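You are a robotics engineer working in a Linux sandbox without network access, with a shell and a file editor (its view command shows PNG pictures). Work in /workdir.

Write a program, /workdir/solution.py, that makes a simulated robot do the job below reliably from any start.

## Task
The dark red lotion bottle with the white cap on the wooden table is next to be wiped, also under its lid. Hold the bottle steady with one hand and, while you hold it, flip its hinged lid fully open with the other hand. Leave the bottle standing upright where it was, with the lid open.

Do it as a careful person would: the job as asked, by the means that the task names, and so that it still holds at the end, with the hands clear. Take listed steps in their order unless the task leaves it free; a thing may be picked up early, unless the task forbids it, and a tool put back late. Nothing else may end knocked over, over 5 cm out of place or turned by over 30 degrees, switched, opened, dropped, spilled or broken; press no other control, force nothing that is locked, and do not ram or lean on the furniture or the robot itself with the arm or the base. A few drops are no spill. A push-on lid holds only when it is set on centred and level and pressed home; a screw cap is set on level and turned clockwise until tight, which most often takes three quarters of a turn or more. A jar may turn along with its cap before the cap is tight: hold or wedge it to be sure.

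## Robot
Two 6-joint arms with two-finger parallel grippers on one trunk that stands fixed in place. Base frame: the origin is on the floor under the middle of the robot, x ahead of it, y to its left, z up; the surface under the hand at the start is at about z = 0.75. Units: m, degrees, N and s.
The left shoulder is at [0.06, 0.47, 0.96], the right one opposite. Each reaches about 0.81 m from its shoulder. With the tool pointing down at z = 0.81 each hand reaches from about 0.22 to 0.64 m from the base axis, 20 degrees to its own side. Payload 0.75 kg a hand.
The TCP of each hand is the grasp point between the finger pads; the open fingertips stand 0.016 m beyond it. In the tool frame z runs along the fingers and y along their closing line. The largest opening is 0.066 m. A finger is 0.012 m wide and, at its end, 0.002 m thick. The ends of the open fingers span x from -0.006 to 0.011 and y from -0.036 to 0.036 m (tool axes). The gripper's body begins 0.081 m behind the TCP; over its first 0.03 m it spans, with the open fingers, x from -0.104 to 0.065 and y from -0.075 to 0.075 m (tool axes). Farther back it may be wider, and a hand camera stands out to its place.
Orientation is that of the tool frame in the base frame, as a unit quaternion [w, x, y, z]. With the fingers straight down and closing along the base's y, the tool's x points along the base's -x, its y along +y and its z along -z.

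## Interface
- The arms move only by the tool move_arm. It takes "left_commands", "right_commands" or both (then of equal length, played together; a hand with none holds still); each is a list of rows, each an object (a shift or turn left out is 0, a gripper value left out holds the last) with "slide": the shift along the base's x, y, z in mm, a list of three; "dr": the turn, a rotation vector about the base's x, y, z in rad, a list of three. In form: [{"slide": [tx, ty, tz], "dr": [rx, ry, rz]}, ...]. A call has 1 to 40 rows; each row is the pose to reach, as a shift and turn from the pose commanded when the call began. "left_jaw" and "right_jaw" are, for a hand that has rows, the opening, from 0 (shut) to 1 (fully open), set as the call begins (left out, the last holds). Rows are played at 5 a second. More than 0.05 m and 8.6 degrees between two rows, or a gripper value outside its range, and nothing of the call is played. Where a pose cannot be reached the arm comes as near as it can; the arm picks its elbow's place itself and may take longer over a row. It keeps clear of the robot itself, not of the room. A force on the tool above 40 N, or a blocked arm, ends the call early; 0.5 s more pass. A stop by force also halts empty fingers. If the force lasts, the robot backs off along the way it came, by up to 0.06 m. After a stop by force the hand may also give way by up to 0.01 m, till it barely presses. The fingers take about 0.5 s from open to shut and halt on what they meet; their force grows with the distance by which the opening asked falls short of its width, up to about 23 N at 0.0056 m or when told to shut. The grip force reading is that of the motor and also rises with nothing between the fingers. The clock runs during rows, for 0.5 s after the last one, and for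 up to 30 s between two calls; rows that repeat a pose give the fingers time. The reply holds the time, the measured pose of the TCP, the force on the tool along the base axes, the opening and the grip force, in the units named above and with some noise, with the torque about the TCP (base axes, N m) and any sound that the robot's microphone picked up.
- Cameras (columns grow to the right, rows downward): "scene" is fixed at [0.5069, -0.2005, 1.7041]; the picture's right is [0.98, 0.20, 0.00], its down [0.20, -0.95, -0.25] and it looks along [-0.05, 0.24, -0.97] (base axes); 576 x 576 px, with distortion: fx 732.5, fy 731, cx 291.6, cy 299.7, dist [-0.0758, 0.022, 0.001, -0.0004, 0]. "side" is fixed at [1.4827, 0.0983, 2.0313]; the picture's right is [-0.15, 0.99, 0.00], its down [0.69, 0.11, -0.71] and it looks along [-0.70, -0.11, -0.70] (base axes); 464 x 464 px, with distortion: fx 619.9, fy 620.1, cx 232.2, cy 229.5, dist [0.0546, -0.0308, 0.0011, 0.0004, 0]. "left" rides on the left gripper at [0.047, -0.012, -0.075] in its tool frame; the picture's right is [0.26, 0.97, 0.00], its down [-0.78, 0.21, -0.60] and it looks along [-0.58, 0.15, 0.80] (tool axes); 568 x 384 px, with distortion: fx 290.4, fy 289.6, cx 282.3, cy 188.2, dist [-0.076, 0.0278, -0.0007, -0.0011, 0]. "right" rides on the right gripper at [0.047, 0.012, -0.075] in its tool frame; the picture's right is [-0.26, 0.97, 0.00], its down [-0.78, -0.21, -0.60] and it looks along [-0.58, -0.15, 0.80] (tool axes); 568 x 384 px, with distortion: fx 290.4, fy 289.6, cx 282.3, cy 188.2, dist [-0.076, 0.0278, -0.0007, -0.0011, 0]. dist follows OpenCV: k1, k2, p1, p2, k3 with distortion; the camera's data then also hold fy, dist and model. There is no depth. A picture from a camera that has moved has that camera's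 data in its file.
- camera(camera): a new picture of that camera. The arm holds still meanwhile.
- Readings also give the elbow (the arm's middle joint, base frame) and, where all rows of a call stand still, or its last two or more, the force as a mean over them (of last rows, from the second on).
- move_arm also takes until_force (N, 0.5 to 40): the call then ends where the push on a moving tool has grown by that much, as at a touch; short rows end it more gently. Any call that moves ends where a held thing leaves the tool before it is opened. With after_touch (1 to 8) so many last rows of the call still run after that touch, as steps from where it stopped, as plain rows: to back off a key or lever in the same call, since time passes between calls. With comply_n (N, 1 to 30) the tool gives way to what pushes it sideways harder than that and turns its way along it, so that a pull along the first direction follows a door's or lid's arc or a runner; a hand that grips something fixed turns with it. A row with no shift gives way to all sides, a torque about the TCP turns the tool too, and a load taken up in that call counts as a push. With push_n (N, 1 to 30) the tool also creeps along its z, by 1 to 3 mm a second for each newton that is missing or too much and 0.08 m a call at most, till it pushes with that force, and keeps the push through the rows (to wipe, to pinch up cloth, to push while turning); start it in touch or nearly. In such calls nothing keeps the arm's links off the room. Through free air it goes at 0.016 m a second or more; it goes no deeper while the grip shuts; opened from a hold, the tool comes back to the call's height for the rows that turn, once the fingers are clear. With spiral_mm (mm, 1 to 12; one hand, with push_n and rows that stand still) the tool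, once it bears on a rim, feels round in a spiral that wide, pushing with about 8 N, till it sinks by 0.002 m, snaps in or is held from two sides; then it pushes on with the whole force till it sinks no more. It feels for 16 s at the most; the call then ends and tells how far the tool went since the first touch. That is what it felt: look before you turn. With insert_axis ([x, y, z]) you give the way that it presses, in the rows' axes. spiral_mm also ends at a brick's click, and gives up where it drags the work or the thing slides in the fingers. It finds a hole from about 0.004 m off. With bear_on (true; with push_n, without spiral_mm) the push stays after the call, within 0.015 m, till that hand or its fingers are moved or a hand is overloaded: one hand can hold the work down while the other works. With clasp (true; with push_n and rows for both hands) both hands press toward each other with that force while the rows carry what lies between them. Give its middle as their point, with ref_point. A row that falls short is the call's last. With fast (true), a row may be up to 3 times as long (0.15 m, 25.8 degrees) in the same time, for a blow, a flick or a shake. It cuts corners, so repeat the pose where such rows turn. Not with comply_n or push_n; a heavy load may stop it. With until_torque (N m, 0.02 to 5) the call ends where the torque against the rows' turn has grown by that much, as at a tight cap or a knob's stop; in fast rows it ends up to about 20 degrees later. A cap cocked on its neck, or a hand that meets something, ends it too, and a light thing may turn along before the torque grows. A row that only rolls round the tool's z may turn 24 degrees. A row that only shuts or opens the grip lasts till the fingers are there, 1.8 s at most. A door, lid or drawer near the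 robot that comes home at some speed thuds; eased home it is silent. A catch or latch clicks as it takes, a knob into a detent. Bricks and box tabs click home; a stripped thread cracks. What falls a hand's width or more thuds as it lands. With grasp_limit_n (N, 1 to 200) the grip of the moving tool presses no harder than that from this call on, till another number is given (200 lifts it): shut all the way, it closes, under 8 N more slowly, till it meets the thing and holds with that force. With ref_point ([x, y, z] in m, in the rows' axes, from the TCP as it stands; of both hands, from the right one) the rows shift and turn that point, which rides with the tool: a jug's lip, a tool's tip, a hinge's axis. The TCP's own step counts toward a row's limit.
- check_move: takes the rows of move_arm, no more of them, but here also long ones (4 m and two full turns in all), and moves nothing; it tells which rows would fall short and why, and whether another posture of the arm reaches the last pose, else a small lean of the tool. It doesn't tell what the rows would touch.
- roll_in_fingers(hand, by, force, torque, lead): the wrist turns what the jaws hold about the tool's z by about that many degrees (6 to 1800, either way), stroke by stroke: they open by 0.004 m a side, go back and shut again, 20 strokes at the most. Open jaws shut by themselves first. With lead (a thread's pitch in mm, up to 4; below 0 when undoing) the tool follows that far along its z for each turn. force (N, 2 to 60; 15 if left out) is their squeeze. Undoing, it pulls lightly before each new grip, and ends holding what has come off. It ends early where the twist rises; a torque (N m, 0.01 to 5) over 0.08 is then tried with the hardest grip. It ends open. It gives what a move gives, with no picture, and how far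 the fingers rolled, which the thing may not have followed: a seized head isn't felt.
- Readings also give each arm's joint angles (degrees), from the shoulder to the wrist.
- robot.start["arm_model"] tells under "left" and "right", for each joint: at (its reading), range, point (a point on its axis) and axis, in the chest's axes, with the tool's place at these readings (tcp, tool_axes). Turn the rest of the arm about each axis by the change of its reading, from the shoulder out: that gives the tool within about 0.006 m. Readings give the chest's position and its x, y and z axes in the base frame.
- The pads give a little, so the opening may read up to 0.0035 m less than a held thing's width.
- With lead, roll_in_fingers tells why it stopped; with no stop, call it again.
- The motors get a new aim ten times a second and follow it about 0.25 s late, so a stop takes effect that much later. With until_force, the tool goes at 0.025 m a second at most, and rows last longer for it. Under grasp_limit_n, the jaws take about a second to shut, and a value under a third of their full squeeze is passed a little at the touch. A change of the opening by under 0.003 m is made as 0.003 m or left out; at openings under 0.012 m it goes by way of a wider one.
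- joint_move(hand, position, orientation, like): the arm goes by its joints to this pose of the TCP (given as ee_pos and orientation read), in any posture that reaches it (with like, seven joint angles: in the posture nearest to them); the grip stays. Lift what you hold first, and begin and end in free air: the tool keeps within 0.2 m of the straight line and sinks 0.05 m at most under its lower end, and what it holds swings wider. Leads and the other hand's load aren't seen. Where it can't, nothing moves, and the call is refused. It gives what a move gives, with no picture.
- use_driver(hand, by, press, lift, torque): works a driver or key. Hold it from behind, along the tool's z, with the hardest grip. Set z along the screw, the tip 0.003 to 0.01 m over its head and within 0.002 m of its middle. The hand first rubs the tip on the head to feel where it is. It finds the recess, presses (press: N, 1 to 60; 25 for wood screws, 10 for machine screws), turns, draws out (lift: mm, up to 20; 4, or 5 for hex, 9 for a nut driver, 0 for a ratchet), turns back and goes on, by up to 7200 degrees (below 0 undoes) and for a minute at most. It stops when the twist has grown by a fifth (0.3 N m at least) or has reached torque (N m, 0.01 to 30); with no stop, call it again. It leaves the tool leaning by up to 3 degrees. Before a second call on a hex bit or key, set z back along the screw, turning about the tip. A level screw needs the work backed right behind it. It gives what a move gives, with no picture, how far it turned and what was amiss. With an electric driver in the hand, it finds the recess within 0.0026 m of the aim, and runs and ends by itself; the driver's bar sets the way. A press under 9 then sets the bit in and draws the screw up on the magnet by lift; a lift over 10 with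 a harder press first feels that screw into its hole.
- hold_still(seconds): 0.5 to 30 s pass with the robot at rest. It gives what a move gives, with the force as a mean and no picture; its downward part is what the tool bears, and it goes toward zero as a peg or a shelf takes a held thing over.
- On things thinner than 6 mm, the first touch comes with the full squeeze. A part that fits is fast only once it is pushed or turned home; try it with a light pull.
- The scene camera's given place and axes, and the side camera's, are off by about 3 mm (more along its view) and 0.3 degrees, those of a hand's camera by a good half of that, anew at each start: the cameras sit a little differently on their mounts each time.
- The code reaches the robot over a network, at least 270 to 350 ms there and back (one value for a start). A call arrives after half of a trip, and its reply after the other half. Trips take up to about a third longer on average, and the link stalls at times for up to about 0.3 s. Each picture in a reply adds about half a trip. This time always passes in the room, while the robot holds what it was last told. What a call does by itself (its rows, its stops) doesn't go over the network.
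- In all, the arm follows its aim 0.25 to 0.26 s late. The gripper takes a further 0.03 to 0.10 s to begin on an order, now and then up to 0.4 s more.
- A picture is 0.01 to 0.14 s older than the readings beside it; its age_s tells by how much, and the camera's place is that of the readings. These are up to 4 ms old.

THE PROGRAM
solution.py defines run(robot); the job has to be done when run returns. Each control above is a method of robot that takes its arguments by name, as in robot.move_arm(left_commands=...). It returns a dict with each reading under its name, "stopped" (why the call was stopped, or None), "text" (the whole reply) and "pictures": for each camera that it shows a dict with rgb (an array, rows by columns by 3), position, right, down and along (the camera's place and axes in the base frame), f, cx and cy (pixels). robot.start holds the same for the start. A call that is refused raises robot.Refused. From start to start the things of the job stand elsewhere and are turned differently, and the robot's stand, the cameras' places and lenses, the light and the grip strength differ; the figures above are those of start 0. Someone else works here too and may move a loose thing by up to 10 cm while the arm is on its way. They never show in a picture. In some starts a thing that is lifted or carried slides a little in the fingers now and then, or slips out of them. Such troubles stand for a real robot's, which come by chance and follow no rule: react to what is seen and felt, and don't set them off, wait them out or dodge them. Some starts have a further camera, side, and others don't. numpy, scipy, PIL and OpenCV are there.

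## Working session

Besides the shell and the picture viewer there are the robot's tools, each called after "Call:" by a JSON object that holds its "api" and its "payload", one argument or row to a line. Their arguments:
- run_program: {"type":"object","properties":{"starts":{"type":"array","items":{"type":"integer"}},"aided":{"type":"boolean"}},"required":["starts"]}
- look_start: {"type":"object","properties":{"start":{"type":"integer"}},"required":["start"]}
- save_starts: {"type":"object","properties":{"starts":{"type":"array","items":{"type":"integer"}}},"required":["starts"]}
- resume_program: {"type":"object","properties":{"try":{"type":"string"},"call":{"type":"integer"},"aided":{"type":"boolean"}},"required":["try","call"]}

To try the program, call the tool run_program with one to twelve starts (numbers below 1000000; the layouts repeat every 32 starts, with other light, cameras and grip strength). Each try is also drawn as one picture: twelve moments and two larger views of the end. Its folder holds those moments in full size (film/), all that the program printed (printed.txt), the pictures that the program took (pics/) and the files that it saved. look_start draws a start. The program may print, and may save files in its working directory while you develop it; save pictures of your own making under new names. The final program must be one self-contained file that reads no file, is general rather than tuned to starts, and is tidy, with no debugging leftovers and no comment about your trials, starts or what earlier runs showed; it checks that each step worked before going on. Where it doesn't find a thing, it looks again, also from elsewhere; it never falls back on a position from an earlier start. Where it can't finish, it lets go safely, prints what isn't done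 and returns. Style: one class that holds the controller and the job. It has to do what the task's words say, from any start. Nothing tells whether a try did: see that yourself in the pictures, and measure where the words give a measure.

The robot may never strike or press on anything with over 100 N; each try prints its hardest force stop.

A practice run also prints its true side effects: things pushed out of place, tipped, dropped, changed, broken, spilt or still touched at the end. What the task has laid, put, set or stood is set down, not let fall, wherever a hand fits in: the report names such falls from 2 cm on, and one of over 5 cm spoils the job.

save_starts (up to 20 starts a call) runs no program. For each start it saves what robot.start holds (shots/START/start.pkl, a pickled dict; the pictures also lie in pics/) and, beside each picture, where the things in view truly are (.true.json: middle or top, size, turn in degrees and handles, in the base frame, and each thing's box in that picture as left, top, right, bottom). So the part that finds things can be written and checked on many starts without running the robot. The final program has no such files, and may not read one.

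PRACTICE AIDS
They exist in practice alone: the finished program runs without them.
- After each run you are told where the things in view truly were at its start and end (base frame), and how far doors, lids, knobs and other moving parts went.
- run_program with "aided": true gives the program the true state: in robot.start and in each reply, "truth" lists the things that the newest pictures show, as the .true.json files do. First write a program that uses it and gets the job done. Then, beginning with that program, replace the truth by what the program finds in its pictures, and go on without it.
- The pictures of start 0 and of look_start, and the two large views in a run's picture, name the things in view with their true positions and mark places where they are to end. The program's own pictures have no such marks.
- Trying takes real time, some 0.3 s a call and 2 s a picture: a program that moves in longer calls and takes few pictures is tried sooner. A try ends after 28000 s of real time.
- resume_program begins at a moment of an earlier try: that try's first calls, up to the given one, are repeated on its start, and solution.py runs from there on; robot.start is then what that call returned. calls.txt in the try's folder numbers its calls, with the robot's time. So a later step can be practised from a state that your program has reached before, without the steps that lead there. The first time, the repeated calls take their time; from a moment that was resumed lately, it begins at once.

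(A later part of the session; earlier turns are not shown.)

```bash
cd /workdir && cat src/p2b_plan.py src/p3_control.py
```

```text
# ---------------------------------------------------------------- who holds and who opens, and how

def upright(pose):
    return pose[0], yawed(heading(pose[1][:, 0]))


def grip_pose(bottle, way):
    """The holder on the bottle's shoulder, pointing `way` degrees from the tab's direction."""
    height = -38 * MM if way % 180 == 0 else -44 * MM
    return compose(upright(bottle), (UP * height, tool_axes(way, 10)))


def tip_pose(bottle, slant, x, z, pitch=4):
    """The opener, `slant` degrees off facing the tab, with its shut tips' top edge at x, z (mm)."""
    axes = tool_axes(180 + slant, pitch)
    x = x + TIP_Y[1] * abs(np.sin(np.radians(slant)))
    return compose(upright(bottle), (np.array([x, 0, z]) * MM - axes @ TIP, axes))


def strain(arm, poses, reserve):
    """How hard the poses are for an arm that has to keep `reserve` degrees at its shoulder:
    nothing well within its reach, infinite beyond it."""
    room = np.inf
    for position, axes in poses:
        pose = position - arm.shift, axes
        if stretch(arm.chain, pose) > LONGEST_STRETCH:
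            return np.inf
        q = nearest(arm.chain, pose, np.zeros(6)) - arm.offsets
        room = min(room, np.abs(arm.chain.limits.T - q).min() - reserve)
    return np.inf if room < 0 else (max(0.0, 7 - room) / 7) ** 2


def work_places(bottle):
    """Where the bottle could stand while it is opened, each with the bother of getting it there."""
    inward = EASY_SPOT - bottle[0][:2]
    distance = np.linalg.norm(inward)
    for shift in np.r_[np.arange(0, distance, 0.03), distance]:
        for turn in range(-70, 71, 10):
            bother = 0.7 * bool(shift or turn) + shift / 0.1 + abs(turn) / 70
            position = bottle[0] + np.r_[inward, 0] * shift / max(distance, MM)
            yield bother, (position, yawed(turn) @ bottle[1])


def plan_opening(arms, bottle):
    """The easiest way to hold and open the bottle, or None if there is none from where it is."""
    best = SimpleNamespace(cost=np.inf)
    for holder, opener, side in (("left", "right", 1), ("right", "left", -1)):
        for way, slants in ((90 * side, range(0, 46, 5)), (0, range(0, -46, -5))):
            grip = grip_pose(bottle, way)
            taking = strain(arms[holder], [grip, backed(grip, LOOK_BACK)], 3) + 0.2 * (way == 0)
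            for bother, place in sorted(work_places(bottle), key=lambda item: item[0]):
                if taking + bother >= best.cost:
                    break
                holding = taking + bother + strain(arms[holder], [grip_pose(place, way)], 7)
                for slant in side * np.array(slants):
                    cost = holding + (slant / 40) ** 2
                    if cost < best.cost:
                        cost += strain(arms[opener], [tip_pose(place, slant, *station)
                                                      for station in (SWEEP[0], SWEEP[-1])], 6)
                    if cost < best.cost:
                        best = SimpleNamespace(cost=cost, holder=holder, opener=opener, way=way,
                                               slant=slant, place=place, carry=bother > 0)
    return best if best.cost < np.inf else None


# ---------------------------------------------------------------- the controller and the job

class Setback(Exception):
    """A step did not work out."""


class LidOpener:
    """Moves the arms by their true poses, keeps track of the bottle, and does the job."""

    def __init__(self, robot):
        self.robot = robot
        self.reading = robot.start
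        self.arms = {}
        for index, hand in enumerate(HANDS):
            self.arms[hand] = SimpleNamespace(
                chain=arm_chain(robot.start, hand), offsets=np.zeros(6), shift=np.zeros(3),
                mount=np.zeros(3), bias=np.zeros(6), friction=FRICTION.copy(), command=None,
                states=slice(6 + 9 * index, 15 + 9 * index))
        self.bottle = None
        arm_doubt = np.r_[np.radians([1.0, 0.8, 0.8, 3.0, 2.5, 2.5]), [10 * MM] * 3]
        self.doubt = np.diag(np.r_[np.zeros(6), arm_doubt, arm_doubt] ** 2)

    # ------------------------------------------------------------ readings

    def call(self, control, **arguments):
        reply = getattr(self.robot, control)(**arguments)
        if "left_ee_pos" in reply:
            self.reading = reply
        return reply

    def read_pose(self, hand):
        w, x, y, z = self.reading[hand + "_orientation"]
        return np.array(self.reading[hand + "_ee_pos"]), Rotation.from_quat([x, y, z, w]).as_matrix()

    def joints(self, hand):
        """The joint readings, made finer by the read tool pose."""
        q = np.array(self.reading[hand + "_joint angles"])[JOINTS]
        fine = nearest(self.arms[hand].chain, self.read_pose(hand), q)
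        return fine if fine is not None and np.abs(fine - q).max() < 1.0 else q

    def true_pose(self, hand):
        arm = self.arms[hand]
        position, axes = forward(arm.chain, self.joints(hand) + arm.offsets)[0]
        return position + arm.shift, axes

    def joints_for(self, hand, pose, like):
        """The joint readings at which the tool truly has this pose."""
        arm = self.arms[hand]
        q = nearest(arm.chain, (pose[0] - arm.shift, pose[1]), like + arm.offsets)
        if q is None:
            raise Setback(f"the {hand} arm cannot reach far enough")
        return q - arm.offsets

    # ------------------------------------------------------------ motion

    def command_for(self, hand, q, direction):
        """The pose to command so that joints moving in `direction` get to `q`."""
        arm = self.arms[hand]
        aim = q - sag(arm.chain, q) - arm.bias + arm.friction * direction
        return forward(arm.chain, aim)[0]

    def play(self, commands, **jaws):
        """Send lists of command poses, by hand; gaps too wide for one row are bridged."""
        origins = {hand: self.arms[hand].command for hand in commands}
        rows = {hand: [pose for a, b in zip([origins[hand]] + poses, poses)
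                       for pose in between(a, b, 0.045, 8.0)] for hand, poses in commands.items()}
        length = max(map(len, rows.values()))
        for first in range(0, length, 40):
            arguments = {}
            for hand, poses in rows.items():
                part = (poses + poses[-1:] * length)[first:min(first + 40, length)]
                gaps = [pose_gap(self.arms[hand].command, pose) for pose in part]
                arguments[hand + "_commands"] = [
                    {"slide": (gap[:3] / MM).tolist(), "dr": gap[3:].tolist()} for gap in gaps]
                self.arms[hand].command = part[-1]
            stopped = self.call("move_arm", **arguments, **jaws)["stopped"]
            if stopped:
                raise Setback(f"a move was stopped: {stopped}")

    def set_jaws(self, hand, opening):
        self.play({hand: [self.arms[hand].command] * 6}, **{hand + "_jaw": float(opening)})

    def press(self, loads):
        """Make hands push with a force (N) at a point while their joints stay at given angles."""
        commands = {}
        for hand, (q, point, force) in loads.items():
            arm = self.arms[hand]
            _, points, axes = forward(arm.chain, q + arm.offsets)
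            lead = GIVE * (np.cross(axes, point - arm.shift - points) @ force)
            goal = self.command_for(hand, q + lead, np.clip(lead / FRICTION, -1, 1))
            ramp = between(arm.command, goal, 0.012)
            commands[hand] = ramp + [goal] * 3
        self.play(commands)

    def swing(self, hand, pose):
        """Go to a true pose by the joints; this also fixes what the commanded pose is."""
        q = self.joints_for(hand, pose, np.zeros(6))
        position, axes = command = self.command_for(hand, q, 0)
        x, y, z, w = Rotation.from_matrix(axes).as_quat().tolist()
        self.call("joint_move", hand=hand, position=position.tolist(), orientation=[w, x, y, z],
                  like=np.insert(q, 2, 0).tolist())
        self.arms[hand].command = command

    def follow(self, hand, poses, learn=True):
        """Lead the tool through true poses, pushing each joint across its dead band."""
        arm = self.arms[hand]
        q = self.joints(hand)
        direction, commands = np.zeros(6), []
        for pose in poses:
            goal = self.joints_for(hand, pose, q)
            pace = np.clip((goal - q) / (0.1 * FRICTION), -1, 1)
            direction = np.clip(direction * (np.abs(pace) < 1) + pace, -1, 1)
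            q = goal
            commands.append(self.command_for(hand, q, direction))
        commands += commands[-1:] * 2 + [self.command_for(hand, q, 0.3 * direction)]
        self.play({hand: commands})
        if learn:
            error = self.joints(hand) - q
            slid = (np.abs(direction) > 0.99) & (np.abs(error) < 1.0)
            arm.bias += 0.35 * error * slid
            arm.friction = np.clip(arm.friction - 0.35 * error * direction * slid,
                                   0.5 * FRICTION, 2 * FRICTION)

    def glide(self, hand, *stations, step=0.015, learn=True):
        """Go in straight lines through true poses."""
        legs = zip((self.true_pose(hand),) + stations, stations)
        self.follow(hand, [pose for a, b in legs for pose in between(a, b, step)], learn)

    def miss(self, hand, pose):
        return np.linalg.norm(self.true_pose(hand)[0] - pose[0])

    def settle(self, hand, pose, step=0.015):
        for _ in range(4):
            self.glide(hand, pose, step=step)
            if self.miss(hand, pose) < 1.5 * MM:
                return
        if self.miss(hand, pose) > 4 * MM:
            raise Setback(f"the {hand} hand does not get to its place")

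    # ------------------------------------------------------------ seeing

    def picture(self, camera):
        return self.call("camera", camera=camera)["pictures"][camera]

    def calibrate_camera(self, hand, picture):
        """Find where the hand's camera sits by where it shows the open fingers."""
        view = make_view(picture)
        view.pose = compose(invert(self.read_pose(hand)), view.pose)
        shift, fit = finger_shift(view, self.reading[hand + "_width"])
        self.arms[hand].mount = view.pose[0] - shift, view.pose[1]
        return fit

    def hand_view(self, hand, picture):
        view, tool = make_view(picture), self.true_pose(hand)
        view.pose = compose(tool, self.arms[hand].mount)
        mask_fingers(view, tool, self.reading[hand + "_width"])
        return view

    def observe(self, hand, shape=SHUT_BOTTLE, picture=None):
        """Fit the bottle in the hand's camera, and correct the arm and the bottle by it."""
        arm = self.arms[hand]
        view = self.hand_view(hand, picture or self.picture(hand))
        _, points, axes = forward(arm.chain, self.joints(hand) + arm.offsets)
        seen_by = np.zeros((6, len(self.doubt)))
        seen_by[:, :6] = np.eye(6)
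        seen_by[:, arm.states] = -np.hstack([
            np.hstack([np.cross(axes, self.bottle[0] - points), axes]).T, np.eye(6)[:, :3]])
        self.doubt[arm.states, arm.states] += np.diag(np.r_[[0.001] * 6, [0.7 * MM] * 3] ** 2)
        spread = seen_by @ self.doubt @ seen_by.T + np.diag(np.r_[[0.2 * MM] * 3, [0.004] * 3] ** 2)
        distance = np.linalg.norm(self.bottle[0] - view.pose[0])
        reach = 3.5 * np.sqrt(np.linalg.eigvalsh(spread[:3, :3])[-1]) * view.lens[0, 0] / distance
        starts = [self.bottle] + search_outline(view, shape, self.bottle, int(np.clip(reach, 15, 130)))
        fit, pose, narrowed = max((fit_outline(view, shape, start, self.bottle, spread)
                                   for start in starts), key=lambda result: result[0])
        self.seen = view, pose, fit, pose_gap(self.bottle, pose)
        if fit < 0.55:
            return False
        gain = self.doubt @ seen_by.T @ np.linalg.inv(spread)
        change = gain @ pose_gap(self.bottle, pose)
        self.doubt -= gain @ (spread - narrowed) @ gain.T
        self.bottle = self.bottle[0] + change[:3], rot(change[3:6]) @ self.bottle[1]
        for other in self.arms.values():
            other.offsets += np.degrees(change[other.states][:6])
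            other.shift += change[other.states][6:]
        return True

    def unsettle_bottle(self, slide, lift, tilt, turn):
        """Allow for the bottle having moved by about so much (m, m, deg, deg)."""
        self.doubt[:6, :6] += np.diag(np.r_[slide, slide, lift, np.radians([tilt, tilt, turn])] ** 2)
```

```bash
cd /workdir && cat src/p4_job.py dev/devkit.py dev/x4.py dev/o.sh dev/mk.sh dev/replay.py
```

```text
    # ------------------------------------------------------------ holding

    def park(self, hand):
        side = 1 if hand == "left" else -1
        self.swing(hand, (np.array([0.3, 0.3 * side, 1.1]), tool_axes(-30 * side, 80)))

    def come_down(self, hand, pose):
        """Bring a parked hand down to `pose` from above."""
        self.swing(hand, backed(pose, up=1.04 - pose[0][2]))
        self.glide(hand, pose, step=0.02)

    def relax(self, hand):
        self.play({hand: [self.command_for(hand, self.joints(hand), 0)] * 3})

    def withdraw(self, hand):
        away = backed(self.true_pose(hand), 0.08)
        self.glide(hand, away, backed(away, 0.02, 1.04 - away[0][2]), learn=False)
        self.park(hand)

    def require_sight(self, hand, shape=SHUT_BOTTLE):
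        if not self.observe(hand, shape):
            raise Setback(f"the {hand} camera does not show the bottle where it should be")

    def take_hold(self, hand, way):
        self.come_down(hand, backed(grip_pose(self.bottle, way), LOOK_BACK))
        for back in (0.07, 0.045):
            self.require_sight(hand)
            self.glide(hand, backed(grip_pose(self.bottle, way), back), step=0.01)
        self.require_sight(hand)
        self.settle(hand, grip_pose(self.bottle, way), step=0.008)
        self.set_jaws(hand, 0)
        self.unsettle_bottle(2 * MM, 0.5 * MM, 1, 3)
        self.stand(hand)

    def stand(self, hand):
        """Keep the held bottle lightly pressed on the table."""
        self.press({hand: (self.joints(hand), self.bottle[0], -3 * UP)})

    def carry(self, hand, place):
        """Lift the held bottle just off the table and stand it at `place`."""
        hold = compose(invert(self.bottle), self.true_pose(hand))
        there = compose(place, hold)
        self.glide(hand, backed(self.true_pose(hand), up=6 * MM), backed(there, up=6 * MM), there,
                   step=0.006, learn=False)
        self.stand(hand)
        self.bottle = compose(self.true_pose(hand), invert(hold))
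        self.unsettle_bottle(2 * MM, 2 * MM, 1.5, 3)

    def let_go(self, hand):
        self.relax(hand)
        self.set_jaws(hand, 1)
        self.withdraw(hand)

    # ------------------------------------------------------------ opening

    def tip(self, hand):
        """The top edge of the shut fingertips in the bottle's frame, in mm."""
        position, axes = compose(invert(upright(self.bottle)), self.true_pose(hand))
        return (position + axes @ TIP) / MM

    def unlatch(self, plan):
        """Hook the fingertips under the tab and lift ever harder while the holder bears down."""
        holder, opener = plan.holder, plan.opener
        self.settle(opener, tip_pose(self.bottle, plan.slant, 18, -7), step=0.008)
        self.glide(opener, tip_pose(self.bottle, plan.slant, 7, -6), step=0.004, learn=False)
        holding, height = self.joints(holder), self.true_pose(holder)[0][2]
        hooked = self.joints_for(opener, tip_pose(self.bottle, plan.slant, 7, 0), self.joints(opener))
        tab = self.bottle[0] + 0.013 * self.bottle[1][:, 0]
        for force in np.arange(3, 32, 2.0):
            self.press({opener: (hooked, tab, force * UP),
                        holder: (holding, self.bottle[0], -(force + 3) * UP)})
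            self.note(plan, force)
            if self.tip(opener)[2] > 12 or abs(self.true_pose(holder)[0][2] - height) > 10 * MM:
                break
        self.stand(holder)

    def tip_over(self, plan):
        """Follow the unlatched lid round its hinge and lay it against its stop."""
        clear = tip_pose(self.bottle, plan.slant, 26, self.tip(plan.opener)[2])
        self.glide(plan.opener, clear, tip_pose(self.bottle, plan.slant, 26, 4), step=0.01, learn=False)
        for station in (SWEEP[:5], SWEEP[5:], [(-24, 36, 15)]):
            self.glide(plan.opener, *[tip_pose(self.bottle, plan.slant, *s) for s in station], step=0.006, learn=False)
            self.note(plan, 'sweep')
        self.glide(plan.opener, tip_pose(self.bottle, plan.slant, 30, 36, 10), learn=False)

    def open_lid(self, plan):
        hand = plan.opener
        self.come_down(hand, tip_pose(self.bottle, plan.slant, 12, 2) and backed(tip_pose(self.bottle, plan.slant, 12, 2), 0.10))
        self.require_sight(hand)
        self.glide(hand, backed(tip_pose(self.bottle, plan.slant, 12, 2), 0.05), step=0.01)
        self.require_sight(hand)
        self.set_jaws(hand, 0)
        self.unlatch(plan)
        self.picture(plan.holder); self.picture('scene')
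        self.tip_over(plan)
        self.glide(hand, backed(tip_pose(self.bottle, plan.slant, 12, 12), 0.05))
        self.set_jaws(hand, 1)
        self.picture(hand); self.picture(plan.holder); self.picture('scene')
        self.withdraw(hand)

import pickle
np.set_printoptions(precision=1,suppress=True,linewidth=170,floatmode='fixed',sign=' ')
def draw_fit(view,shape,pose,sc=2,r=100,flip=True):
    _,uv,n,seam=outline(view,shape,pose)
    c=project(view,pose[0]+pose[1]@[0,0,-.008]); s=-sc if flip else sc
    A=np.float32([[s,0,r*sc-c[0]*s],[0,s,r*sc-c[1]*s]])
    im=cv2.warpAffine((255*(view.rgb[:,:,::-1]/255)**.7).astype(np.uint8),A,(int(2*r*sc),)*2,flags=cv2.INTER_CUBIC)
    for q,k in zip((uv@A[:,:2].T+A[:,2])[::2],seam[::2]): cv2.circle(im,tuple(int(round(x*4)) for x in q),3,(255,255,0) if k else (0,255,0),-1,cv2.LINE_AA,2)
    return im
class Dev(LidOpener):
    def __init__(s,robot):
        s.log=[('start',{},robot.start)]; s.out=open('out.txt','w'); s.truth={}; s.take(robot.start); super().__init__(robot)
    def take(s,r):
        for x in r.get('truth') or []: s.truth[x['name']]=x
    def p(s,*a): print(len(s.log)-1,*a,file=s.out,flush=True)
    def call(s,control,**kw):
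        r=super().call(control,**kw); s.log.append((control,kw,r)); s.take(r)
        if r.get('stopped'): s.p('STOPPED',control,r['stopped'])
        return r
    def save(s): pickle.dump(s.log,open('log.pkl','wb'))
    def tb(s):
        b=s.truth['dark red bottle']; l=s.truth.get("dark red bottle's flip lid",{}); return f"truth c={b['centre']} yaw={b['yaw']} tilt={b['tilt']} lid={l.get('now')}"
    def truth_bottle(s):
        b=s.truth['dark red bottle']; return np.array([*b['centre'][:2],TABLE_Z+SEAM_HEIGHT]),yawed(b['yaw']-90)
    def rel(s,h,pt=(0,0,0)):
        P=compose(invert(s.bottle),s.true_pose(h)); return (P[0]+P[1]@np.array(pt))/MM
    def note(s,plan,*a):
        h,H=plan.opener,plan.holder; s.picture(H); s.p(*a,'tip',s.tip(h),s.reading[h+'_ft_force'],'holder',s.rel(H),s.reading[H+'_ft_force'],s.reading[H+'_width'],s.tb())
    def follow(s,h,poses,*a):
        super().follow(h,poses,*a); r=s.reading; g=pose_gap(poses[-1],s.true_pose(h))
        s.p(' move',h[0],len(poses),'t',r['t'],'err',s.bottle[1].T@g[:3]/MM if s.bottle else g[:3]/MM,'F',r[h+'_ft_force'],'w',r[h+'_width'],r[h+'_grasp_force'])
    def observe(s,h,shape=SHUT_BOTTLE,**kw):
        ok=super().observe(h,shape,**kw); v,pose,fit,gap=s.seen; a=s.arms[h]
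        s.p('observe',h[0],ok,'%.2f'%fit,'gap',gap[:3]/MM,np.degrees(gap[3:]),'off',a.offsets,a.shift/MM,'|',s.tb() if s.truth else '')
        cv2.imwrite(f'fit_{len(s.log)-1:03d}.png',draw_fit(v,shape,pose)); return ok

def run(robot):
    s=Dev(robot)
    try:
        st=robot.start; s.bottle=home=s.truth_bottle(); s.unsettle_bottle(.002,.001,.1,1)
        for a in HANDS: s.calibrate_camera(a,st['pictures'][a]); s.park(a)
        s.picture('scene')
        plan=plan_opening(s.arms,s.bottle); s.p('plan',plan.holder,plan.way,plan.slant,plan.carry)
        H=plan.holder; s.take_hold(H,plan.way); s.observe(H); s.p('grip',s.reading[H+'_width'],s.reading[H+'_grasp_force'],s.rel(H))
        if plan.carry: s.carry(H,plan.place); s.observe(H); s.p('carried',s.reading[H+'_width'],s.rel(H),plan.place[0]/MM,heading(plan.place[1][:,0])+90)
        s.open_lid(plan)
        if plan.carry: s.carry(H,home); s.picture(H); s.p('back',s.tb())
        s.let_go(H); s.picture('scene'); s.p('end',s.tb())
    except Setback as e: s.p('SETBACK',e)
    finally: s.save()
#!/bin/sh
# o.sh N pattern : show logs of the last run batch
cd /workdir; b=$(ls -d runs/* | tail -1 | cut -d_ -f1)
for d in ${b}_*; do echo "== $d"; grep -v ' move' $d/out.txt | grep -E "${1:-.}" | sed 's/truth //; s/  */ /g' | cut -c1-${2:-200}; done
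#!/bin/sh
cd /workdir; cat $(LC_ALL=C ls src/p*.py) dev/devkit.py "$@" > solution.py; python3 -c "import solution"
"""Rebuild hand views from a run log, with free (prior-less) fits."""
import sys,pickle; sys.path.insert(0,'.'); sys.path.insert(0,'dev')
from solution import *
from montage import *
class Fake:
    def __init__(s,st): s.start=st
def views(run):
    log=pickle.load(open(run+'/log.pkl','rb')); st=log[0][2]; s=LidOpener(Fake(st))
    for h in HANDS: s.calibrate_camera(h,st['pictures'][h])
    truth={}
    for i,(c,kw,r) in enumerate(log):
        if 'left_ee_pos' in r: s.reading=r
        for x in r.get('truth') or []: truth[x['name']]=x
        if c=='camera' and kw['camera'] in HANDS:
            yield i,s,kw['camera'],r['pictures'][kw['camera']],dict(truth)
```

```bash
cd /workdir && ls runs && sh dev/o.sh . 190 | head -150; grep -h -E 'STOPPED|SETBACK' runs/010*/out.txt
```

```text
003_start13
004_start5
005_start13
005_start22
006_start13
007_start13
008_start13
009_start20
009_start22
009_start23
010_start23
010_start28
010_start30
010_start4
== runs/010_start23
3 plan left 0 -10 True
6 observe l True 0.73 gap [ 3.0 6.5 -2.6] [-0.7 1.9 0.6] off [ 0.2 0.2 -0.0 -1.6 -1.2 -0.1] [-1.3 -2.4 -5.4] | c=[0.545, 0.014, 0.83] yaw=80.0 tilt=0 lid=-0.0
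8 observe l True 0.72 gap [ 0.5 0.0 -1.2] [ 0.2 -0.5 -0.1] off [ 0.1 -0.0 -0.1 -1.2 -0.7 -0.4] [-2.4 -2.1 -4.3] | c=[0.545, 0.014, 0.83] yaw=80.0 tilt=0 lid=-0.0
10 observe l True 0.72 gap [ 1.1 0.2 0.1] [-0.0 0.2 -0.0] off [ 0.2 -0.0 -0.1 -1.3 -0.9 -0.4] [-3.2 -2.2 -5.4] | c=[0.545, 0.014, 0.83] yaw=80.0 tilt=0 lid=-0.0
14 observe l True 0.74 gap [ 1.0 0.3 0.5] [-0.4 0.3 1.1] off [ 0.2 0.0 -0.1 -1.4 -1.0 -0.3] [-3.0 -2.0 -5.3] | c=[0.545, 0.013, 0.83] yaw=80.0 tilt=1 lid=-0.0
14 grip 0.0503 26.7 [ -1.3 0.0 -37.2]
17 observe l True 0.76 gap [ 0.0 0.6 -0.3] [-0.2 0.2 1.2] off [ 0.3 0.0 -0.1 -1.3 -1.0 -0.4] [-2.8 -2.2 -5.4] | c=[0.548, 0.016, 0.83] yaw=10.0 tilt=1 lid=-0.0
17 carried 0.0503 [ -0.9 0.1 -36.8] [ 545.0 14.0 907.0] 10.0
20 observe r True 0.85 gap [-15.6 11.8 -20.2] [-3.4 -2.3 2.2] off [-0.7 -0.0 0.0 3.6 -0.9 1.1] [ 2.2 -6.7 1.0] | c=[0.548, 0.016, 0.83] yaw=10.0 tilt=0 lid=-0.0
22 observe r True 0.78 gap [ 0.6 -0.2 1.1] [-1.3 0.0 0.3] off [-0.7 0.1 0.0 4.7 -1.3 0.5] [ 0.8 -7.0 -3.5] | c=[0.547, 0.016, 0.83] yaw=10.0 tilt=0 lid=-0.0
28 3.0 tip [ 8.7 0.2 -3.3] [-0.1, -0.1, -8.6] holder [ -0.7 -0.1 -36.9] [-5.8, 3.5, 12.5] 0.0503 c=[0.548, 0.016, 0.83] yaw=10.0 tilt=0 lid=-0.0
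30 5.0 tip [ 8.7 0.6 -0.8] [15.4, 7.5, -15.0] holder [ -0.6 -0.2 -36.8] [-4.4, 2.8, 15.7] 0.0503 c=[0.548, 0.016, 0.83] yaw=10.0 tilt=0 lid=0.2
32 7.0 tip [ 8.8 0.6 -0.9] [10.2, 5.0, -17.5] holder [ -0.5 -0.2 -36.8] [0.7, 0.2, 15.9] 0.0503 c=[0.548, 0.016, 0.83] yaw=10.0 tilt=0 lid=0.2
34 9.0 tip [ 8.8 0.5 -0.9] [0.5, 0.3, -18.8] holder [ -0.4 -0.2 -36.8] [5.0, -3.1, 17.3] 0.0503 c=[0.548, 0.016, 0.83] yaw=10.0 tilt=0 lid=0.3
36 11.0 tip [ 8.7 0.3 -0.8] [16.7, 8.1, -23.2] holder [ -0.5 -0.4 -36.8] [-12.6, 6.8, 21.9] 0.0499 c=[0.548, 0.016, 0.83] yaw=10.0 tilt=0 lid=0.3
38 13.0 tip [ 8.9 0.5 -0.8] [16.3, 8.1, -24.7] holder [ -0.4 -0.5 -36.8] [-2.1, 1.1, 22.1] 0.0499 c=[0.548, 0.016, 0.83] yaw=10.0 tilt=0 lid=0.4
40 15.0 tip [ 8.9 0.6 -0.8] [21.5, 11.5, -26.5] holder [ -0.3 -0.5 -36.8] [0.5, 1.1, 24.1] 0.0499 c=[0.548, 0.016, 0.83] yaw=10.0 tilt=0 lid=0.4
42 17.0 tip [ 9.0 0.5 -0.9] [19.5, 10.8, -28.5] holder [ -0.3 -0.5 -36.8] [0.4, 0.2, 25.2] 0.0499 c=[0.548, 0.016, 0.83] yaw=10.0 tilt=0 lid=0.4
44 19.0 tip [ 9.0 0.6 -0.8] [8.4, 4.5, -29.2] holder [ -0.2 -0.4 -36.8] [-10.8, 6.0, 29.0] 0.0499 c=[0.548, 0.016, 0.83] yaw=10.0 tilt=0 lid=0.5
46 21.0 tip [ 9.0 0.8 -0.8] [6.3, 3.2, -30.5] holder [ -0.3 -0.4 -36.8] [2.2, -1.8, 29.6] 0.0499 c=[0.548, 0.016, 0.83] yaw=10.0 tilt=0 lid=0.7
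== runs/010_start28
3 plan left 0 -45 False
6 observe l True 0.84 gap [ 7.8 7.3 1.3] [-0.2 1.2 1.9] off [ 0.2 0.0 -0.1 -1.2 -0.9 -0.8] [ 0.3 -1.4 -3.4] | c=[0.547, 0.101, 0.83] yaw=28.0 tilt=0 lid=-0.0
8 observe l True 0.89 gap [ 0.2 0.4 -0.4] [-0.2 -0.1 -0.1] off [ 0.3 -0.0 -0.1 -1.0 -0.5 -0.8] [-0.4 -1.5 -2.6] | c=[0.547, 0.101, 0.83] yaw=28.0 tilt=0 lid=-0.0
10 observe l True 0.80 gap [ 0.0 0.2 -0.7] [ 0.0 0.0 0.0] off [ 0.4 -0.1 -0.2 -1.0 -0.4 -0.7] [-0.8 -1.3 -3.0] | c=[0.547, 0.101, 0.83] yaw=28.0 tilt=0 lid=-0.0
14 observe l True 0.72 gap [ 0.4 -1.1 0.5] [ 0.3 0.1 2.3] off [ 0.4 -0.0 -0.1 -1.1 -0.5 -0.7] [-0.3 -0.8 -2.8] | c=[0.547, 0.101, 0.83] yaw=28.0 tilt=0 lid=-0.0
14 grip 0.0503 31.2 [ -1.2 0.2 -36.6]
17 observe r True 0.78 gap [ -7.0 6.6 -20.7] [-3.1 -3.5 1.6] off [-0.2 -0.2 0.0 2.7 -0.8 2.7] [-1.3 -4.1 6.3] | c=[0.546, 0.101, 0.83] yaw=28.0 tilt=0 lid=-0.0
19 observe r True 0.70 gap [-0.4 4.9 2.5] [-1.4 -0.1 -3.0] off [-0.5 0.1 0.1 2.2 -3.4 3.0] [ 5.9 -8.7 1.1] | c=[0.546, 0.101, 0.83] yaw=28.0 tilt=0 lid=-0.0
27 3.0 tip [11.8 2.3 -2.2] [20.9, 18.0, -13.2] holder [ -2.2 -0.2 -36.5] [0.8, -1.9, 9.6] 0.0502 c=[0.546, 0.102, 0.83] yaw=28.0 tilt=0 lid=0.0
29 5.0 tip [11.7 2.2 -1.7] [9.1, 5.4, -14.0] holder [ -2.5 -0.2 -36.4] [3.9, -1.1, 12.6] 0.0502 c=[0.546, 0.102, 0.83] yaw=28.0 tilt=1 lid=0.3
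31 7.0 tip [11.8 2.7 -1.1] [3.4, -1.8, -15.2] holder [ -2.7 -0.1 -36.4] [4.0, -0.6, 12.5] 0.0502 c=[0.546, 0.102, 0.83] yaw=28.0 tilt=1 lid=0.4
33 9.0 tip [11.3 2.9 -0.6] [6.4, 2.3, -19.3] holder [ -3.4 0.2 -36.3] [-7.2, 2.2, 19.2] 0.0502 c=[0.546, 0.103, 0.83] yaw=28.0 tilt=1 lid=0.4
35 11.0 tip [11.5 2.9 -0.5] [19.4, 16.1, -23.6] holder [ -3.3 0.1 -36.3] [-2.9, 3.1, 19.2] 0.0502 c=[0.546, 0.102, 0.83] yaw=28.0 tilt=1 lid=0.5
== runs/010_start30
3 plan right 0 25 True
6 observe r True 0.66 gap [-0.8 12.2 -1.3] [-5.0 0.7 2.0] off [ 0.0 -0.2 -0.3 0.7 -1.6 4.4] [-1.5 -3.0 -7.6] | c=[0.615, -0.088, 0.83] yaw=97.0 tilt=0 lid=-0.0
8 observe r True 0.68 gap [ 0.3 -0.3 0.0] [-0.2 0.5 0.3] off [ 0.1 -0.2 -0.4 0.8 -2.1 4.4] [ -1.6 -2.1 -10.4] | c=[0.615, -0.088, 0.83] yaw=97.0 tilt=0 lid=-0.0
10 observe r True 0.68 gap [-0.2 0.2 -0.6] [ 0.0 -0.0 0.1] off [ 0.0 -0.3 -0.4 0.9 -2.0 4.3] [ -2.1 -1.9 -10.4] | c=[0.615, -0.088, 0.83] yaw=97.0 tilt=0 lid=-0.0
16 observe r True 0.73 gap [-1.4 -1.5 -0.8] [ 0.7 -1.7 0.0] off [ 0.0 -0.3 -0.3 1.1 -1.8 4.2] [-1.5 -1.7 -9.5] | c=[0.615, -0.089, 0.83] yaw=97.0 tilt=0 lid=-0.0
16 grip 0.049 28.6 [ 0.7 0.2 -35.9]
19 observe r True 0.62 gap [ -1.9 -5.6 -10.6] [ 3.4 -1.5 0.3] off [ 0.2 -0.3 -0.6 2.7 -2.4 3.4] [-1.0 1.0 -8.4] | c=[0.575, -0.057, 0.831] yaw=165.0 tilt=6 lid=-0.0
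19 carried 0.0409 [ 5.1 -0.1 -25.8] [567.4 -51.5 907.0] 167.0
22 observe l True 0.81 gap [-24.6 -22.9 -13.7] [ 1.0 2.3 -2.8] off [-1.3 -0.4 -0.3 2.0 0.4 -2.2] [ 3.1 10.5 1.3] | c=[0.575, -0.057, 0.831] yaw=165.0 tilt=5 lid=-0.0
24 observe l True 0.77 gap [ 3.0 -0.6 0.1] [ 0.3 0.3 -0.7] off [-0.8 -0.3 -0.4 3.6 1.4 -3.1] [-2.8 14.0 -0.1] | c=[0.575, -0.057, 0.831] yaw=165.0 tilt=5 lid=-0.0
29 3.0 tip [10.8 -3.1 -1.1] [13.5, -8.1, -9.4] holder [ 4.3 -1.5 -25.7] [4.0, 0.4, 8.6] 0.0409 c=[0.576, -0.058, 0.831] yaw=165.0 tilt=6 lid=-0.0
31 5.0 tip [10.2 -2.5 2.5] [27.2, -17.8, -16.7] holder [ 4.4 -1.7 -25.7] [6.5, 2.2, 10.3] 0.0409 c=[0.576, -0.058, 0.831] yaw=165.0 tilt=6 lid=0.1
33 7.0 tip [10.2 -2.4 2.6] [3.4, -1.9, -15.6] holder [ 4.4 -1.5 -25.7] [-4.0, -0.9, 15.7] 0.0409 c=[0.576, -0.058, 0.831] yaw=165.0 tilt=6 lid=0.3
35 9.0 tip [10.3 -2.3 2.8] [23.1, -14.3, -20.9] holder [ 4.4 -1.5 -25.7] [-5.1, -2.5, 17.3] 0.0409 c=[0.576, -0.058, 0.831] yaw=165.0 tilt=6 lid=0.4
37 11.0 tip [10.3 -2.3 2.9] [8.4, -4.3, -20.7] holder [ 4.4 -1.5 -25.7] [-6.9, -2.9, 18.8] 0.0409 c=[0.576, -0.058, 0.831] yaw=165.0 tilt=6 lid=0.6
39 13.0 tip [10.1 -2.7 3.3] [22.4, -14.6, -23.4] holder [ 4.3 -1.7 -25.7] [-3.9, -3.1, 21.3] 0.0409 c=[0.576, -0.058, 0.831] yaw=165.0 tilt=6 lid=1.5
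41 15.0 tip [ 9.0 -4.4 49.1] [1.5, -1.3, -6.6] holder [ 4.4 -1.6 -25.8] [-0.8, -0.8, 21.3] 0.0409 c=[0.576, -0.058, 0.831] yaw=165.0 tilt=6 lid=107.2
47 sweep tip [-10.8 -0.9 25.2] [-5.1, 4.5, 1.6] holder [ 4.4 -1.7 -25.7] [2.7, 1.2, 3.0] 0.0409 c=[0.576, -0.058, 0.831] yaw=165.0 tilt=6 lid=107.3
49 sweep tip [-26.5 -1.3 16.0] [2.8, 0.2, 2.0] holder [ 4.3 -1.7 -25.7] [1.1, -1.6, 4.1] 0.0409 c=[0.576, -0.058, 0.831] yaw=165.0 tilt=6 lid=150.0
51 sweep tip [-23.3 -0.1 33.0] [9.2, -8.1, -4.3] holder [ 4.3 -1.7 -25.7] [1.6, 0.5, 3.4] 0.0409 c=[0.576, -0.058, 0.831] yaw=164.0 tilt=6 lid=150.0
62 back c=[0.614, -0.091, 0.83] yaw=97.0 tilt=1 lid=150.0
67 end c=[0.615, -0.091, 0.83] yaw=97.0 tilt=0 lid=150.0
== runs/010_start4
3 plan left 90 0 False
6 observe l True 0.88 gap [ -1.1 -5.4 -10.1] [ 1.8 0.1 -1.1] off [-0.0 -0.2 -0.1 1.0 -1.2 0.6] [-2.8 2.2 1.4] | c=[0.563, -0.085, 0.83] yaw=-45.0 tilt=0 lid=-0.0
8 observe l True 0.82 gap [-0.3 -0.1 -0.0] [ 0.2 0.2 0.2] off [-0.1 -0.2 -0.1 0.6 -1.4 0.8] [-2.3 2.6 0.3] | c=[0.563, -0.085, 0.83] yaw=-45.0 tilt=0 lid=-0.0
10 observe l True 0.83 gap [ 0.5 0.2 -0.1] [ 0.4 0.5 -0.2] off [-0.1 -0.2 -0.2 0.8 -1.8 0.6] [-3.2 2.4 -2.0] | c=[0.563, -0.085, 0.83] yaw=-45.0 tilt=0 lid=-0.0
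14 observe l True 0.76 gap [ 1.6 -1.8 1.8] [ 0.6 0.6 -3.5] off [-0.1 0.1 -0.2 0.8 -2.1 0.6] [-4.2 2.0 -0.8] | c=[0.563, -0.085, 0.83] yaw=-45.0 tilt=1 lid=-0.0
14 grip 0.0358 30.0 [ -0.3 -2.4 -46.7]
17 observe r True 0.80 gap [ 9.7 -6.3 -4.2] [-0.7 0.4 -0.8] off [ 0.3 -0.0 0.1 -0.6 -0.8 0.5] [-5.1 0.9 -0.0] | c=[0.563, -0.084, 0.83] yaw=-45.0 tilt=0 lid=-0.0
19 observe r True 0.74 gap [-1.0 0.8 0.3] [-0.0 0.0 0.3] off [-0.1 0.0 0.1 -1.3 -1.0 0.8] [-4.5 1.6 -0.1] | c=[0.563, -0.084, 0.83] yaw=-45.0 tilt=0 lid=-0.0
24 3.0 tip [ 6.9 -0.5 -1.0] [0.2, 2.0, -10.6] holder [ -6.1 -3.1 -46.8] [5.9, -7.5, 10.9] 0.0358 c=[0.567, -0.081, 0.83] yaw=-44.0 tilt=0 lid=-0.0
26 5.0 tip [ 6.7 -0.4 -0.6] [0.1, 0.2, -14.8] holder [ -6.3 -3.1 -46.7] [0.8, 0.2, 12.4] 0.0358 c=[0.567, -0.081, 0.83] yaw=-44.0 tilt=0 lid=0.1
28 7.0 tip [ 6.5 -0.2 -0.4] [-2.0, -1.1, -17.8] holder [ -6.4 -3.0 -46.6] [-2.6, 1.1, 14.7] 0.0358 c=[0.567, -0.081, 0.83] yaw=-44.0 tilt=0 lid=0.3
30 9.0 tip [ 6.3 -0.2 -0.2] [-0.2, 0.5, -19.5] holder [ -6.6 -2.9 -46.4] [-1.6, 3.0, 17.6] 0.0358 c=[0.567, -0.08, 0.83] yaw=-44.0 tilt=0 lid=0.3
32 11.0 tip [ 6.1 -0.4 -0.1] [-0.6, 0.0, -19.1] holder [ -6.6 -3.0 -46.4] [-5.9, 8.2, 20.3] 0.0358 c=[0.567, -0.08, 0.83] yaw=-44.0 tilt=1 lid=0.4
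34 13.0 tip [ 6.0 0.1 0.3] [0.5, 0.4, -23.5] holder [ -6.5 -2.9 -46.3] [1.5, -0.7, 23.0] 0.0358 c=[0.567, -0.081, 0.83] yaw=-44.0 tilt=1 lid=0.4
36 15.0 tip [ 5.9 -0.1 0.3] [0.7, 2.1, -24.3] holder [ -6.2 -3.0 -46.5] [1.4, -0.8, 21.1] 0.0358 c=[0.567, -0.081, 0.83] yaw=-44.0 tilt=1 lid=0.5
38 17.0 tip [ 5.8 0.4 0.8] [7.3, 3.9, -27.1] holder [ -6.1 -3.0 -46.5] [6.4, -7.4, 23.8] 0.0358 c=[0.566, -0.081, 0.831] yaw=-44.0 tilt=2 lid=0.4
40 19.0 tip [ 5.7 0.2 0.8] [6.7, 5.2, -28.0] holder [ -6.3 -3.1 -46.5] [8.5, -7.6, 25.9] 0.0358 c=[0.566, -0.081, 0.831] yaw=-44.0 tilt=2 lid=0.5
42 21.0 tip [ 5.8 -0.1 0.9] [7.0, 5.0, -29.5] holder [ -6.3 -3.3 -46.6] [3.8, -4.1, 27.7] 0.0358 c=[0.566, -0.081, 0.831] yaw=-44.0 tilt=2 lid=0.5
44 23.0 tip [ 5.5 -0.8 0.7] [4.8, 3.4, -34.7] holder [ -6.3 -3.7 -47.4] [3.9, -1.9, 29.5] 0.036 c=[0.566, -0.081, 0.831] yaw=-44.0 tilt=2 lid=0.5
46 25.0 tip [ 5.5 -0.9 0.9] [7.5, 5.8, -36.8] holder [ -6.1 -3.6 -48.9] [-3.1, 6.6, 32.1] 0.0362 c=[0.566, -0.081, 0.831] yaw=-44.0 tilt=2 lid=0.5
47 STOPPED move_arm stopped in row 4 (right hand): the arm was blocked; the commanded pose is now the measured one
47 SETBACK a move was stopped: stopped in row 4 (right hand): the arm was blocked; the commanded pose is now the measured one
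36 STOPPED move_arm stopped in row 2 (right hand): the force on the tool passed its limit at 40 N (the readings are from after the stop); the commanded pose is now the measured one
36 SETBACK a move was stopped: stopped in row 2 (right hand): the force on the tool passed its limit at 40 N (the readings are from after the stop); the commanded pose is now the measured one
47 STOPPED move_arm stopped in row 3 (right hand): the force on the tool passed its limit at 40 N (the readings are from after the stop); the commanded pose is now the measured one
47 SETBACK a move was stopped: stopped in row 3 (right hand): the force on the tool passed its limit at 40 N (the readings are from after the stop); the commanded pose is now the measured one
```

```bash
cd /workdir && cat dev/pl.py dev/k2.py dev/m3.py dev/m6.py dev/montage.py; python3 dev/pl.py
```

```text
import sys,pickle,json,time; sys.path.insert(0,'.')
from solution import *
for n in range(32):
    st=pickle.load(open(f'shots/{n}/start.pkl','rb')); ch={h:arm_chain(st,h) for h in HANDS}
    tr=json.load(open(f'shots/{n}/pics/000_scene.true.json')); tr=tr if isinstance(tr,list) else tr['things']
    b=[t for t in tr if t['name']=='dark red bottle'][0]
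    B=np.array([*b['centre'][:2],.907]),yawed(b['yaw']-90); t0=time.time(); p=plan_opening({h:SimpleNamespace(chain=ch[h],shift=0,offsets=0) for h in HANDS},B)
    if p is None: print(n,'NONE'); continue
    t=heading(B[1][:,0]); t2=heading(p.place[1][:,0])
    print(n,b['centre'][:2],'t %4.0f'%t,p.holder,'way',p.way,'slant',p.slant,'turn %.0f shift %.0f'%(wrap(t2-t),np.linalg.norm(p.place[0]-B[0])/MM),'az %.0f %.0f'%(wrap(t2+p.way),wrap(t2+180+p.slant)),'str %.3f %.3f %.3f'%(stretch(ch[p.holder],grip_pose(B,p.way)),stretch(ch[p.holder],grip_pose(p.place,p.way)),stretch(ch[p.opener],tip_pose(p.place,p.slant,*SWEEP[-1]))),'cost %.2f'%p.cost,'%.1fs'%(time.time()-t0),'q2',np.array([nearest(ch[a],P,np.zeros(6))[1] for a,P in((p.holder,grip_pose(B,p.way)),(p.holder,grip_pose(p.place,p.way)),(p.opener,tip_pose(p.place,p.slant,*SWEEP[0])),(p.opener,tip_pose(p.place,p.slant,*SWEEP[-1])))]).round())
import sys,pickle; sys.path.insert(0,'.')
from solution import *
np.set_printoptions(precision=2,suppress=True,linewidth=170,floatmode='fixed',sign=' ')
for run in sys.argv[1:]:
  log=pickle.load(open(run+'/log.pkl','rb'))
  st=log[0][2]
  for h in HANDS:
    ch=arm_chain(st,h); cmd=None; print(run,h)
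    for c,kw,r in log[1:]:
        if c=='joint_move' and kw['hand']==h:
            w,x,y,z=kw['orientation']; cmd=(np.array(kw['position']),Rotation.from_quat([x,y,z,w]).as_matrix())
        elif c=='move_arm' and h+'_commands' in kw and cmd is not None:
            row=kw[h+'_commands'][-1]; cmd=(cmd[0]+np.array(row['slide'])*MM,rot(row['dr'])@cmd[1])
        else: continue
        if not('left_commands' in kw and 'right_commands' in kw): continue
        q=np.array(r[h+'_joint angles'])[JOINTS]; w,x,y,z=r[h+'_orientation']
        P=(np.array(r[h+'_ee_pos']),Rotation.from_quat([x,y,z,w]).as_matrix()); q=nearest(ch,P,q)
        qc=nearest(ch,cmd,q); _,pts,ax=forward(ch,q)
        tau=np.cross(ax,P[0]-pts)@np.array(r[h+'_mean force'])+ax@np.array(r[h+'_torque'])
        print('  e',q-qc-sag(ch,q),'tau',tau,'F',np.array(r[h+'_mean force']))
import sys; sys.path.insert(0,'dev')
from montage import *
import pickle
run=sys.argv[1]; cols=int(sys.argv[2]); sc=float(sys.argv[3]); idx=[int(a) for a in sys.argv[4:]]
log=pickle.load(open(run+'/log.pkl','rb'))
ims=[]
for i in idx:
    for c,p in log[i][2]['pictures'].items():
        im=p['rgb'][:,:,::-1]
        if c in('left','right'): im=im[::-1,::-1]
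        ims.append(label(cv2.resize(im,None,fx=sc,fy=sc,interpolation=cv2.INTER_CUBIC if sc>1 else cv2.INTER_AREA),f'{i} {c}'))
cv2.imwrite('v/a.png',grid(ims,cols))
import sys; sys.path.insert(0,'dev')
from montage import *
import pickle
run=sys.argv[1]; cols=int(sys.argv[2]); sc=float(sys.argv[3]); x0,y0,w,h=[int(a) for a in sys.argv[4].split(',')]; idx=[int(a) for a in sys.argv[5:]]
log=pickle.load(open(run+'/log.pkl','rb'))
ims=[]
for i in idx:
    for c,p in log[i][2]['pictures'].items():
        im=p['rgb'][:,:,::-1]
        if c in('left','right'): im=im[::-1,::-1]
        im=(255*(im[y0:y0+h,x0:x0+w]/255)**.55).astype(np.uint8)
        ims.append(label(cv2.resize(im,None,fx=sc,fy=sc,interpolation=cv2.INTER_CUBIC),f'{i} {c}'))
cv2.imwrite('v/a.png',grid(ims,cols))
import numpy as np, cv2, json, sys
def grid(ims, cols):
    h=max(i.shape[0] for i in ims); w=max(i.shape[1] for i in ims)
    rows=(len(ims)+cols-1)//cols
    out=np.zeros((rows*h,cols*w,3),np.uint8)
    for k,i in enumerate(ims):
        r,c=divmod(k,cols); out[r*h:r*h+i.shape[0],c*w:c*w+i.shape[1]]=i
    return out
def label(im,t):
    im=im.copy(); cv2.putText(im,str(t),(3,14),cv2.FONT_HERSHEY_SIMPLEX,0.5,(0,0,0),3); cv2.putText(im,str(t),(3,14),cv2.FONT_HERSHEY_SIMPLEX,0.5,(255,255,255),1); return im
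0 [0.612, -0.094] t   19 right way 0 slant 25 turn 60 shift 60 az 79 -76 str 0.484 0.521 0.571 cost 2.77 0.1s q2 [ 49.0  55.0  57.0  58.0]
1 [0.491, 0.064] t  -77 left way 0 slant -10 turn 0 shift 0 az -77 93 str 0.446 0.446 0.561 cost 0.26 0.0s q2 [ 44.0  44.0  56.0  55.0]
2 [0.495, 0.068] t   32 right way 0 slant 40 turn 0 shift 0 az 32 -108 str 0.513 0.513 0.524 cost 1.23 0.0s q2 [ 53.0  53.0  58.0  47.0]
3 [0.476, -0.046] t  -75 left way 0 slant 0 turn 0 shift 0 az -75 105 str 0.493 0.493 0.526 cost 0.20 0.0s q2 [ 50.0  50.0  52.0  48.0]
4 [0.563, -0.085] t -135 left way 90 slant 0 turn 0 shift 0 az -45 45 str 0.556 0.556 0.457 cost 0.83 0.0s q2 [ 62.0  62.0  37.0  36.0]
5 [0.522, 0.131] t  -94 left way 0 slant -25 turn 0 shift 0 az -94 61 str 0.500 0.500 0.576 cost 0.70 0.0s q2 [ 51.0  51.0  55.0  59.0]
6 [0.467, 0.087] t -103 left way 90 slant 0 turn 0 shift 0 az -13 77 str 0.406 0.406 0.530 cost 0.00 0.0s q2 [ 40.0  40.0  47.0  49.0]
7 [0.615, -0.072] t   72 right way 0 slant 20 turn 10 shift 60 az 82 -78 str 0.540 0.535 0.566 cost 1.91 0.0s q2 [ 58.0  57.0  56.0  57.0]
8 [0.569, 0.035] t   61 right way 0 slant 30 turn 0 shift 0 az 61 -89 str 0.534 0.534 0.552 cost 0.84 0.0s q2 [ 57.0  57.0  59.0  53.0]
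9 [0.55, -0.018] t  161 right way -90 slant 0 turn 0 shift 0 az 71 -19 str 0.506 0.506 0.536 cost 0.00 0.0s q2 [ 53.0  53.0  48.0  50.0]
10 [0.482, 0.112] t -169 left way 90 slant 10 turn 0 shift 0 az -79 21 str 0.423 0.423 0.573 cost 0.12 0.0s q2 [ 42.0  42.0  56.0  59.0]
11 [0.488, 0.011] t   56 right way 0 slant 20 turn 0 shift 0 az 56 -104 str 0.453 0.453 0.541 cost 0.45 0.0s q2 [ 45.0  45.0  57.0  51.0]
12 [0.542, 0.086] t  161 right way -90 slant 0 turn 0 shift 30 az 71 -19 str 0.562 0.534 0.463 cost 1.29 0.0s q2 [ 63.0  58.0  38.0  37.0]
13 [0.515, -0.031] t -128 left way 90 slant 0 turn 0 shift 0 az -38 52 str 0.488 0.488 0.456 cost 0.00 0.0s q2 [ 50.0  50.0  36.0  36.0]
14 [0.525, -0.04] t  -34 left way 0 slant -5 turn -40 shift 0 az -74 101 str 0.504 0.524 0.558 cost 1.51 0.0s q2 [ 52.0  55.0  58.0  55.0]
15 [0.571, -0.008] t  136 right way -90 slant 0 turn 0 shift 0 az 46 -44 str 0.497 0.497 0.521 cost 0.00 0.0s q2 [ 51.0  51.0  44.0  47.0]
16 [0.541, 0.015] t  -61 left way 0 slant -30 turn 0 shift 0 az -61 89 str 0.482 0.482 0.553 cost 0.78 0.0s q2 [ 49.0  49.0  58.0  53.0]
17 [0.464, 0.093] t  -62 left way 0 slant -20 turn 0 shift 0 az -62 98 str 0.376 0.376 0.567 cost 0.54 0.0s q2 [ 36.0  36.0  59.0  57.0]
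18 [0.507, -0.001] t   38 right way 0 slant 45 turn 0 shift 0 az 38 -97 str 0.458 0.458 0.531 cost 1.47 0.0s q2 [ 45.0  45.0  57.0  49.0]
19 [0.537, -0.009] t  -24 left way 0 slant -15 turn -50 shift 0 az -74 91 str 0.501 0.516 0.550 cost 1.75 0.0s q2 [ 51.0  54.0  55.0  53.0]
20 [0.525, -0.031] t  -76 left way 0 slant -5 turn 0 shift 0 az -76 99 str 0.523 0.523 0.556 cost 0.22 0.0s q2 [ 55.0  55.0  57.0  54.0]
21 [0.507, 0.074] t -101 left way 90 slant 0 turn 0 shift 0 az -11 79 str 0.444 0.444 0.553 cost 0.00 0.0s q2 [ 44.0  44.0  51.0  54.0]
22 [0.518, 0.045] t  -45 left way 0 slant -15 turn -30 shift 0 az -75 90 str 0.432 0.473 0.561 cost 1.47 0.0s q2 [ 42.0  47.0  57.0  55.0]
23 [0.545, 0.014] t  -10 left way 0 slant -10 turn -70 shift 0 az -80 90 str 0.516 0.525 0.568 cost 1.98 0.0s q2 [ 54.0  55.0  58.0  57.0]
24 [0.54, 0.055] t  172 left way 90 slant 10 turn 10 shift 0 az -88 12 str 0.556 0.525 0.571 cost 1.02 0.0s q2 [ 62.0  56.0  57.0  58.0]
25 [0.528, 0.085] t  -55 left way 0 slant -45 turn 0 shift 0 az -55 80 str 0.424 0.424 0.558 cost 1.49 0.0s q2 [ 41.0  41.0  58.0  55.0]
26 [0.463, 0.093] t -174 left way 90 slant 10 turn 0 shift 0 az -84 16 str 0.428 0.428 0.559 cost 0.06 0.0s q2 [ 43.0  43.0  55.0  55.0]
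27 [0.526, -0.017] t   55 right way 0 slant 30 turn 0 shift 0 az 55 -95 str 0.462 0.462 0.557 cost 0.95 0.0s q2 [ 46.0  46.0  60.0  54.0]
28 [0.547, 0.101] t  -62 left way 0 slant -45 turn 0 shift 0 az -62 73 str 0.444 0.444 0.572 cost 1.59 0.0s q2 [ 44.0  44.0  59.0  58.0]
29 [0.492, -0.069] t  102 right way -90 slant 0 turn 0 shift 0 az 12 -78 str 0.437 0.437 0.537 cost 0.00 0.0s q2 [ 44.0  44.0  48.0  50.0]
30 [0.615, -0.088] t    7 right way 0 slant 25 turn 70 shift 60 az 77 -78 str 0.511 0.519 0.573 cost 2.94 0.1s q2 [ 53.0  54.0  58.0  59.0]
31 [0.61, -0.096] t   93 right way -90 slant 0 turn 20 shift 60 az 23 -67 str 0.511 0.471 0.566 cost 1.59 0.0s q2 [ 54.0  48.0  52.0  57.0]
```

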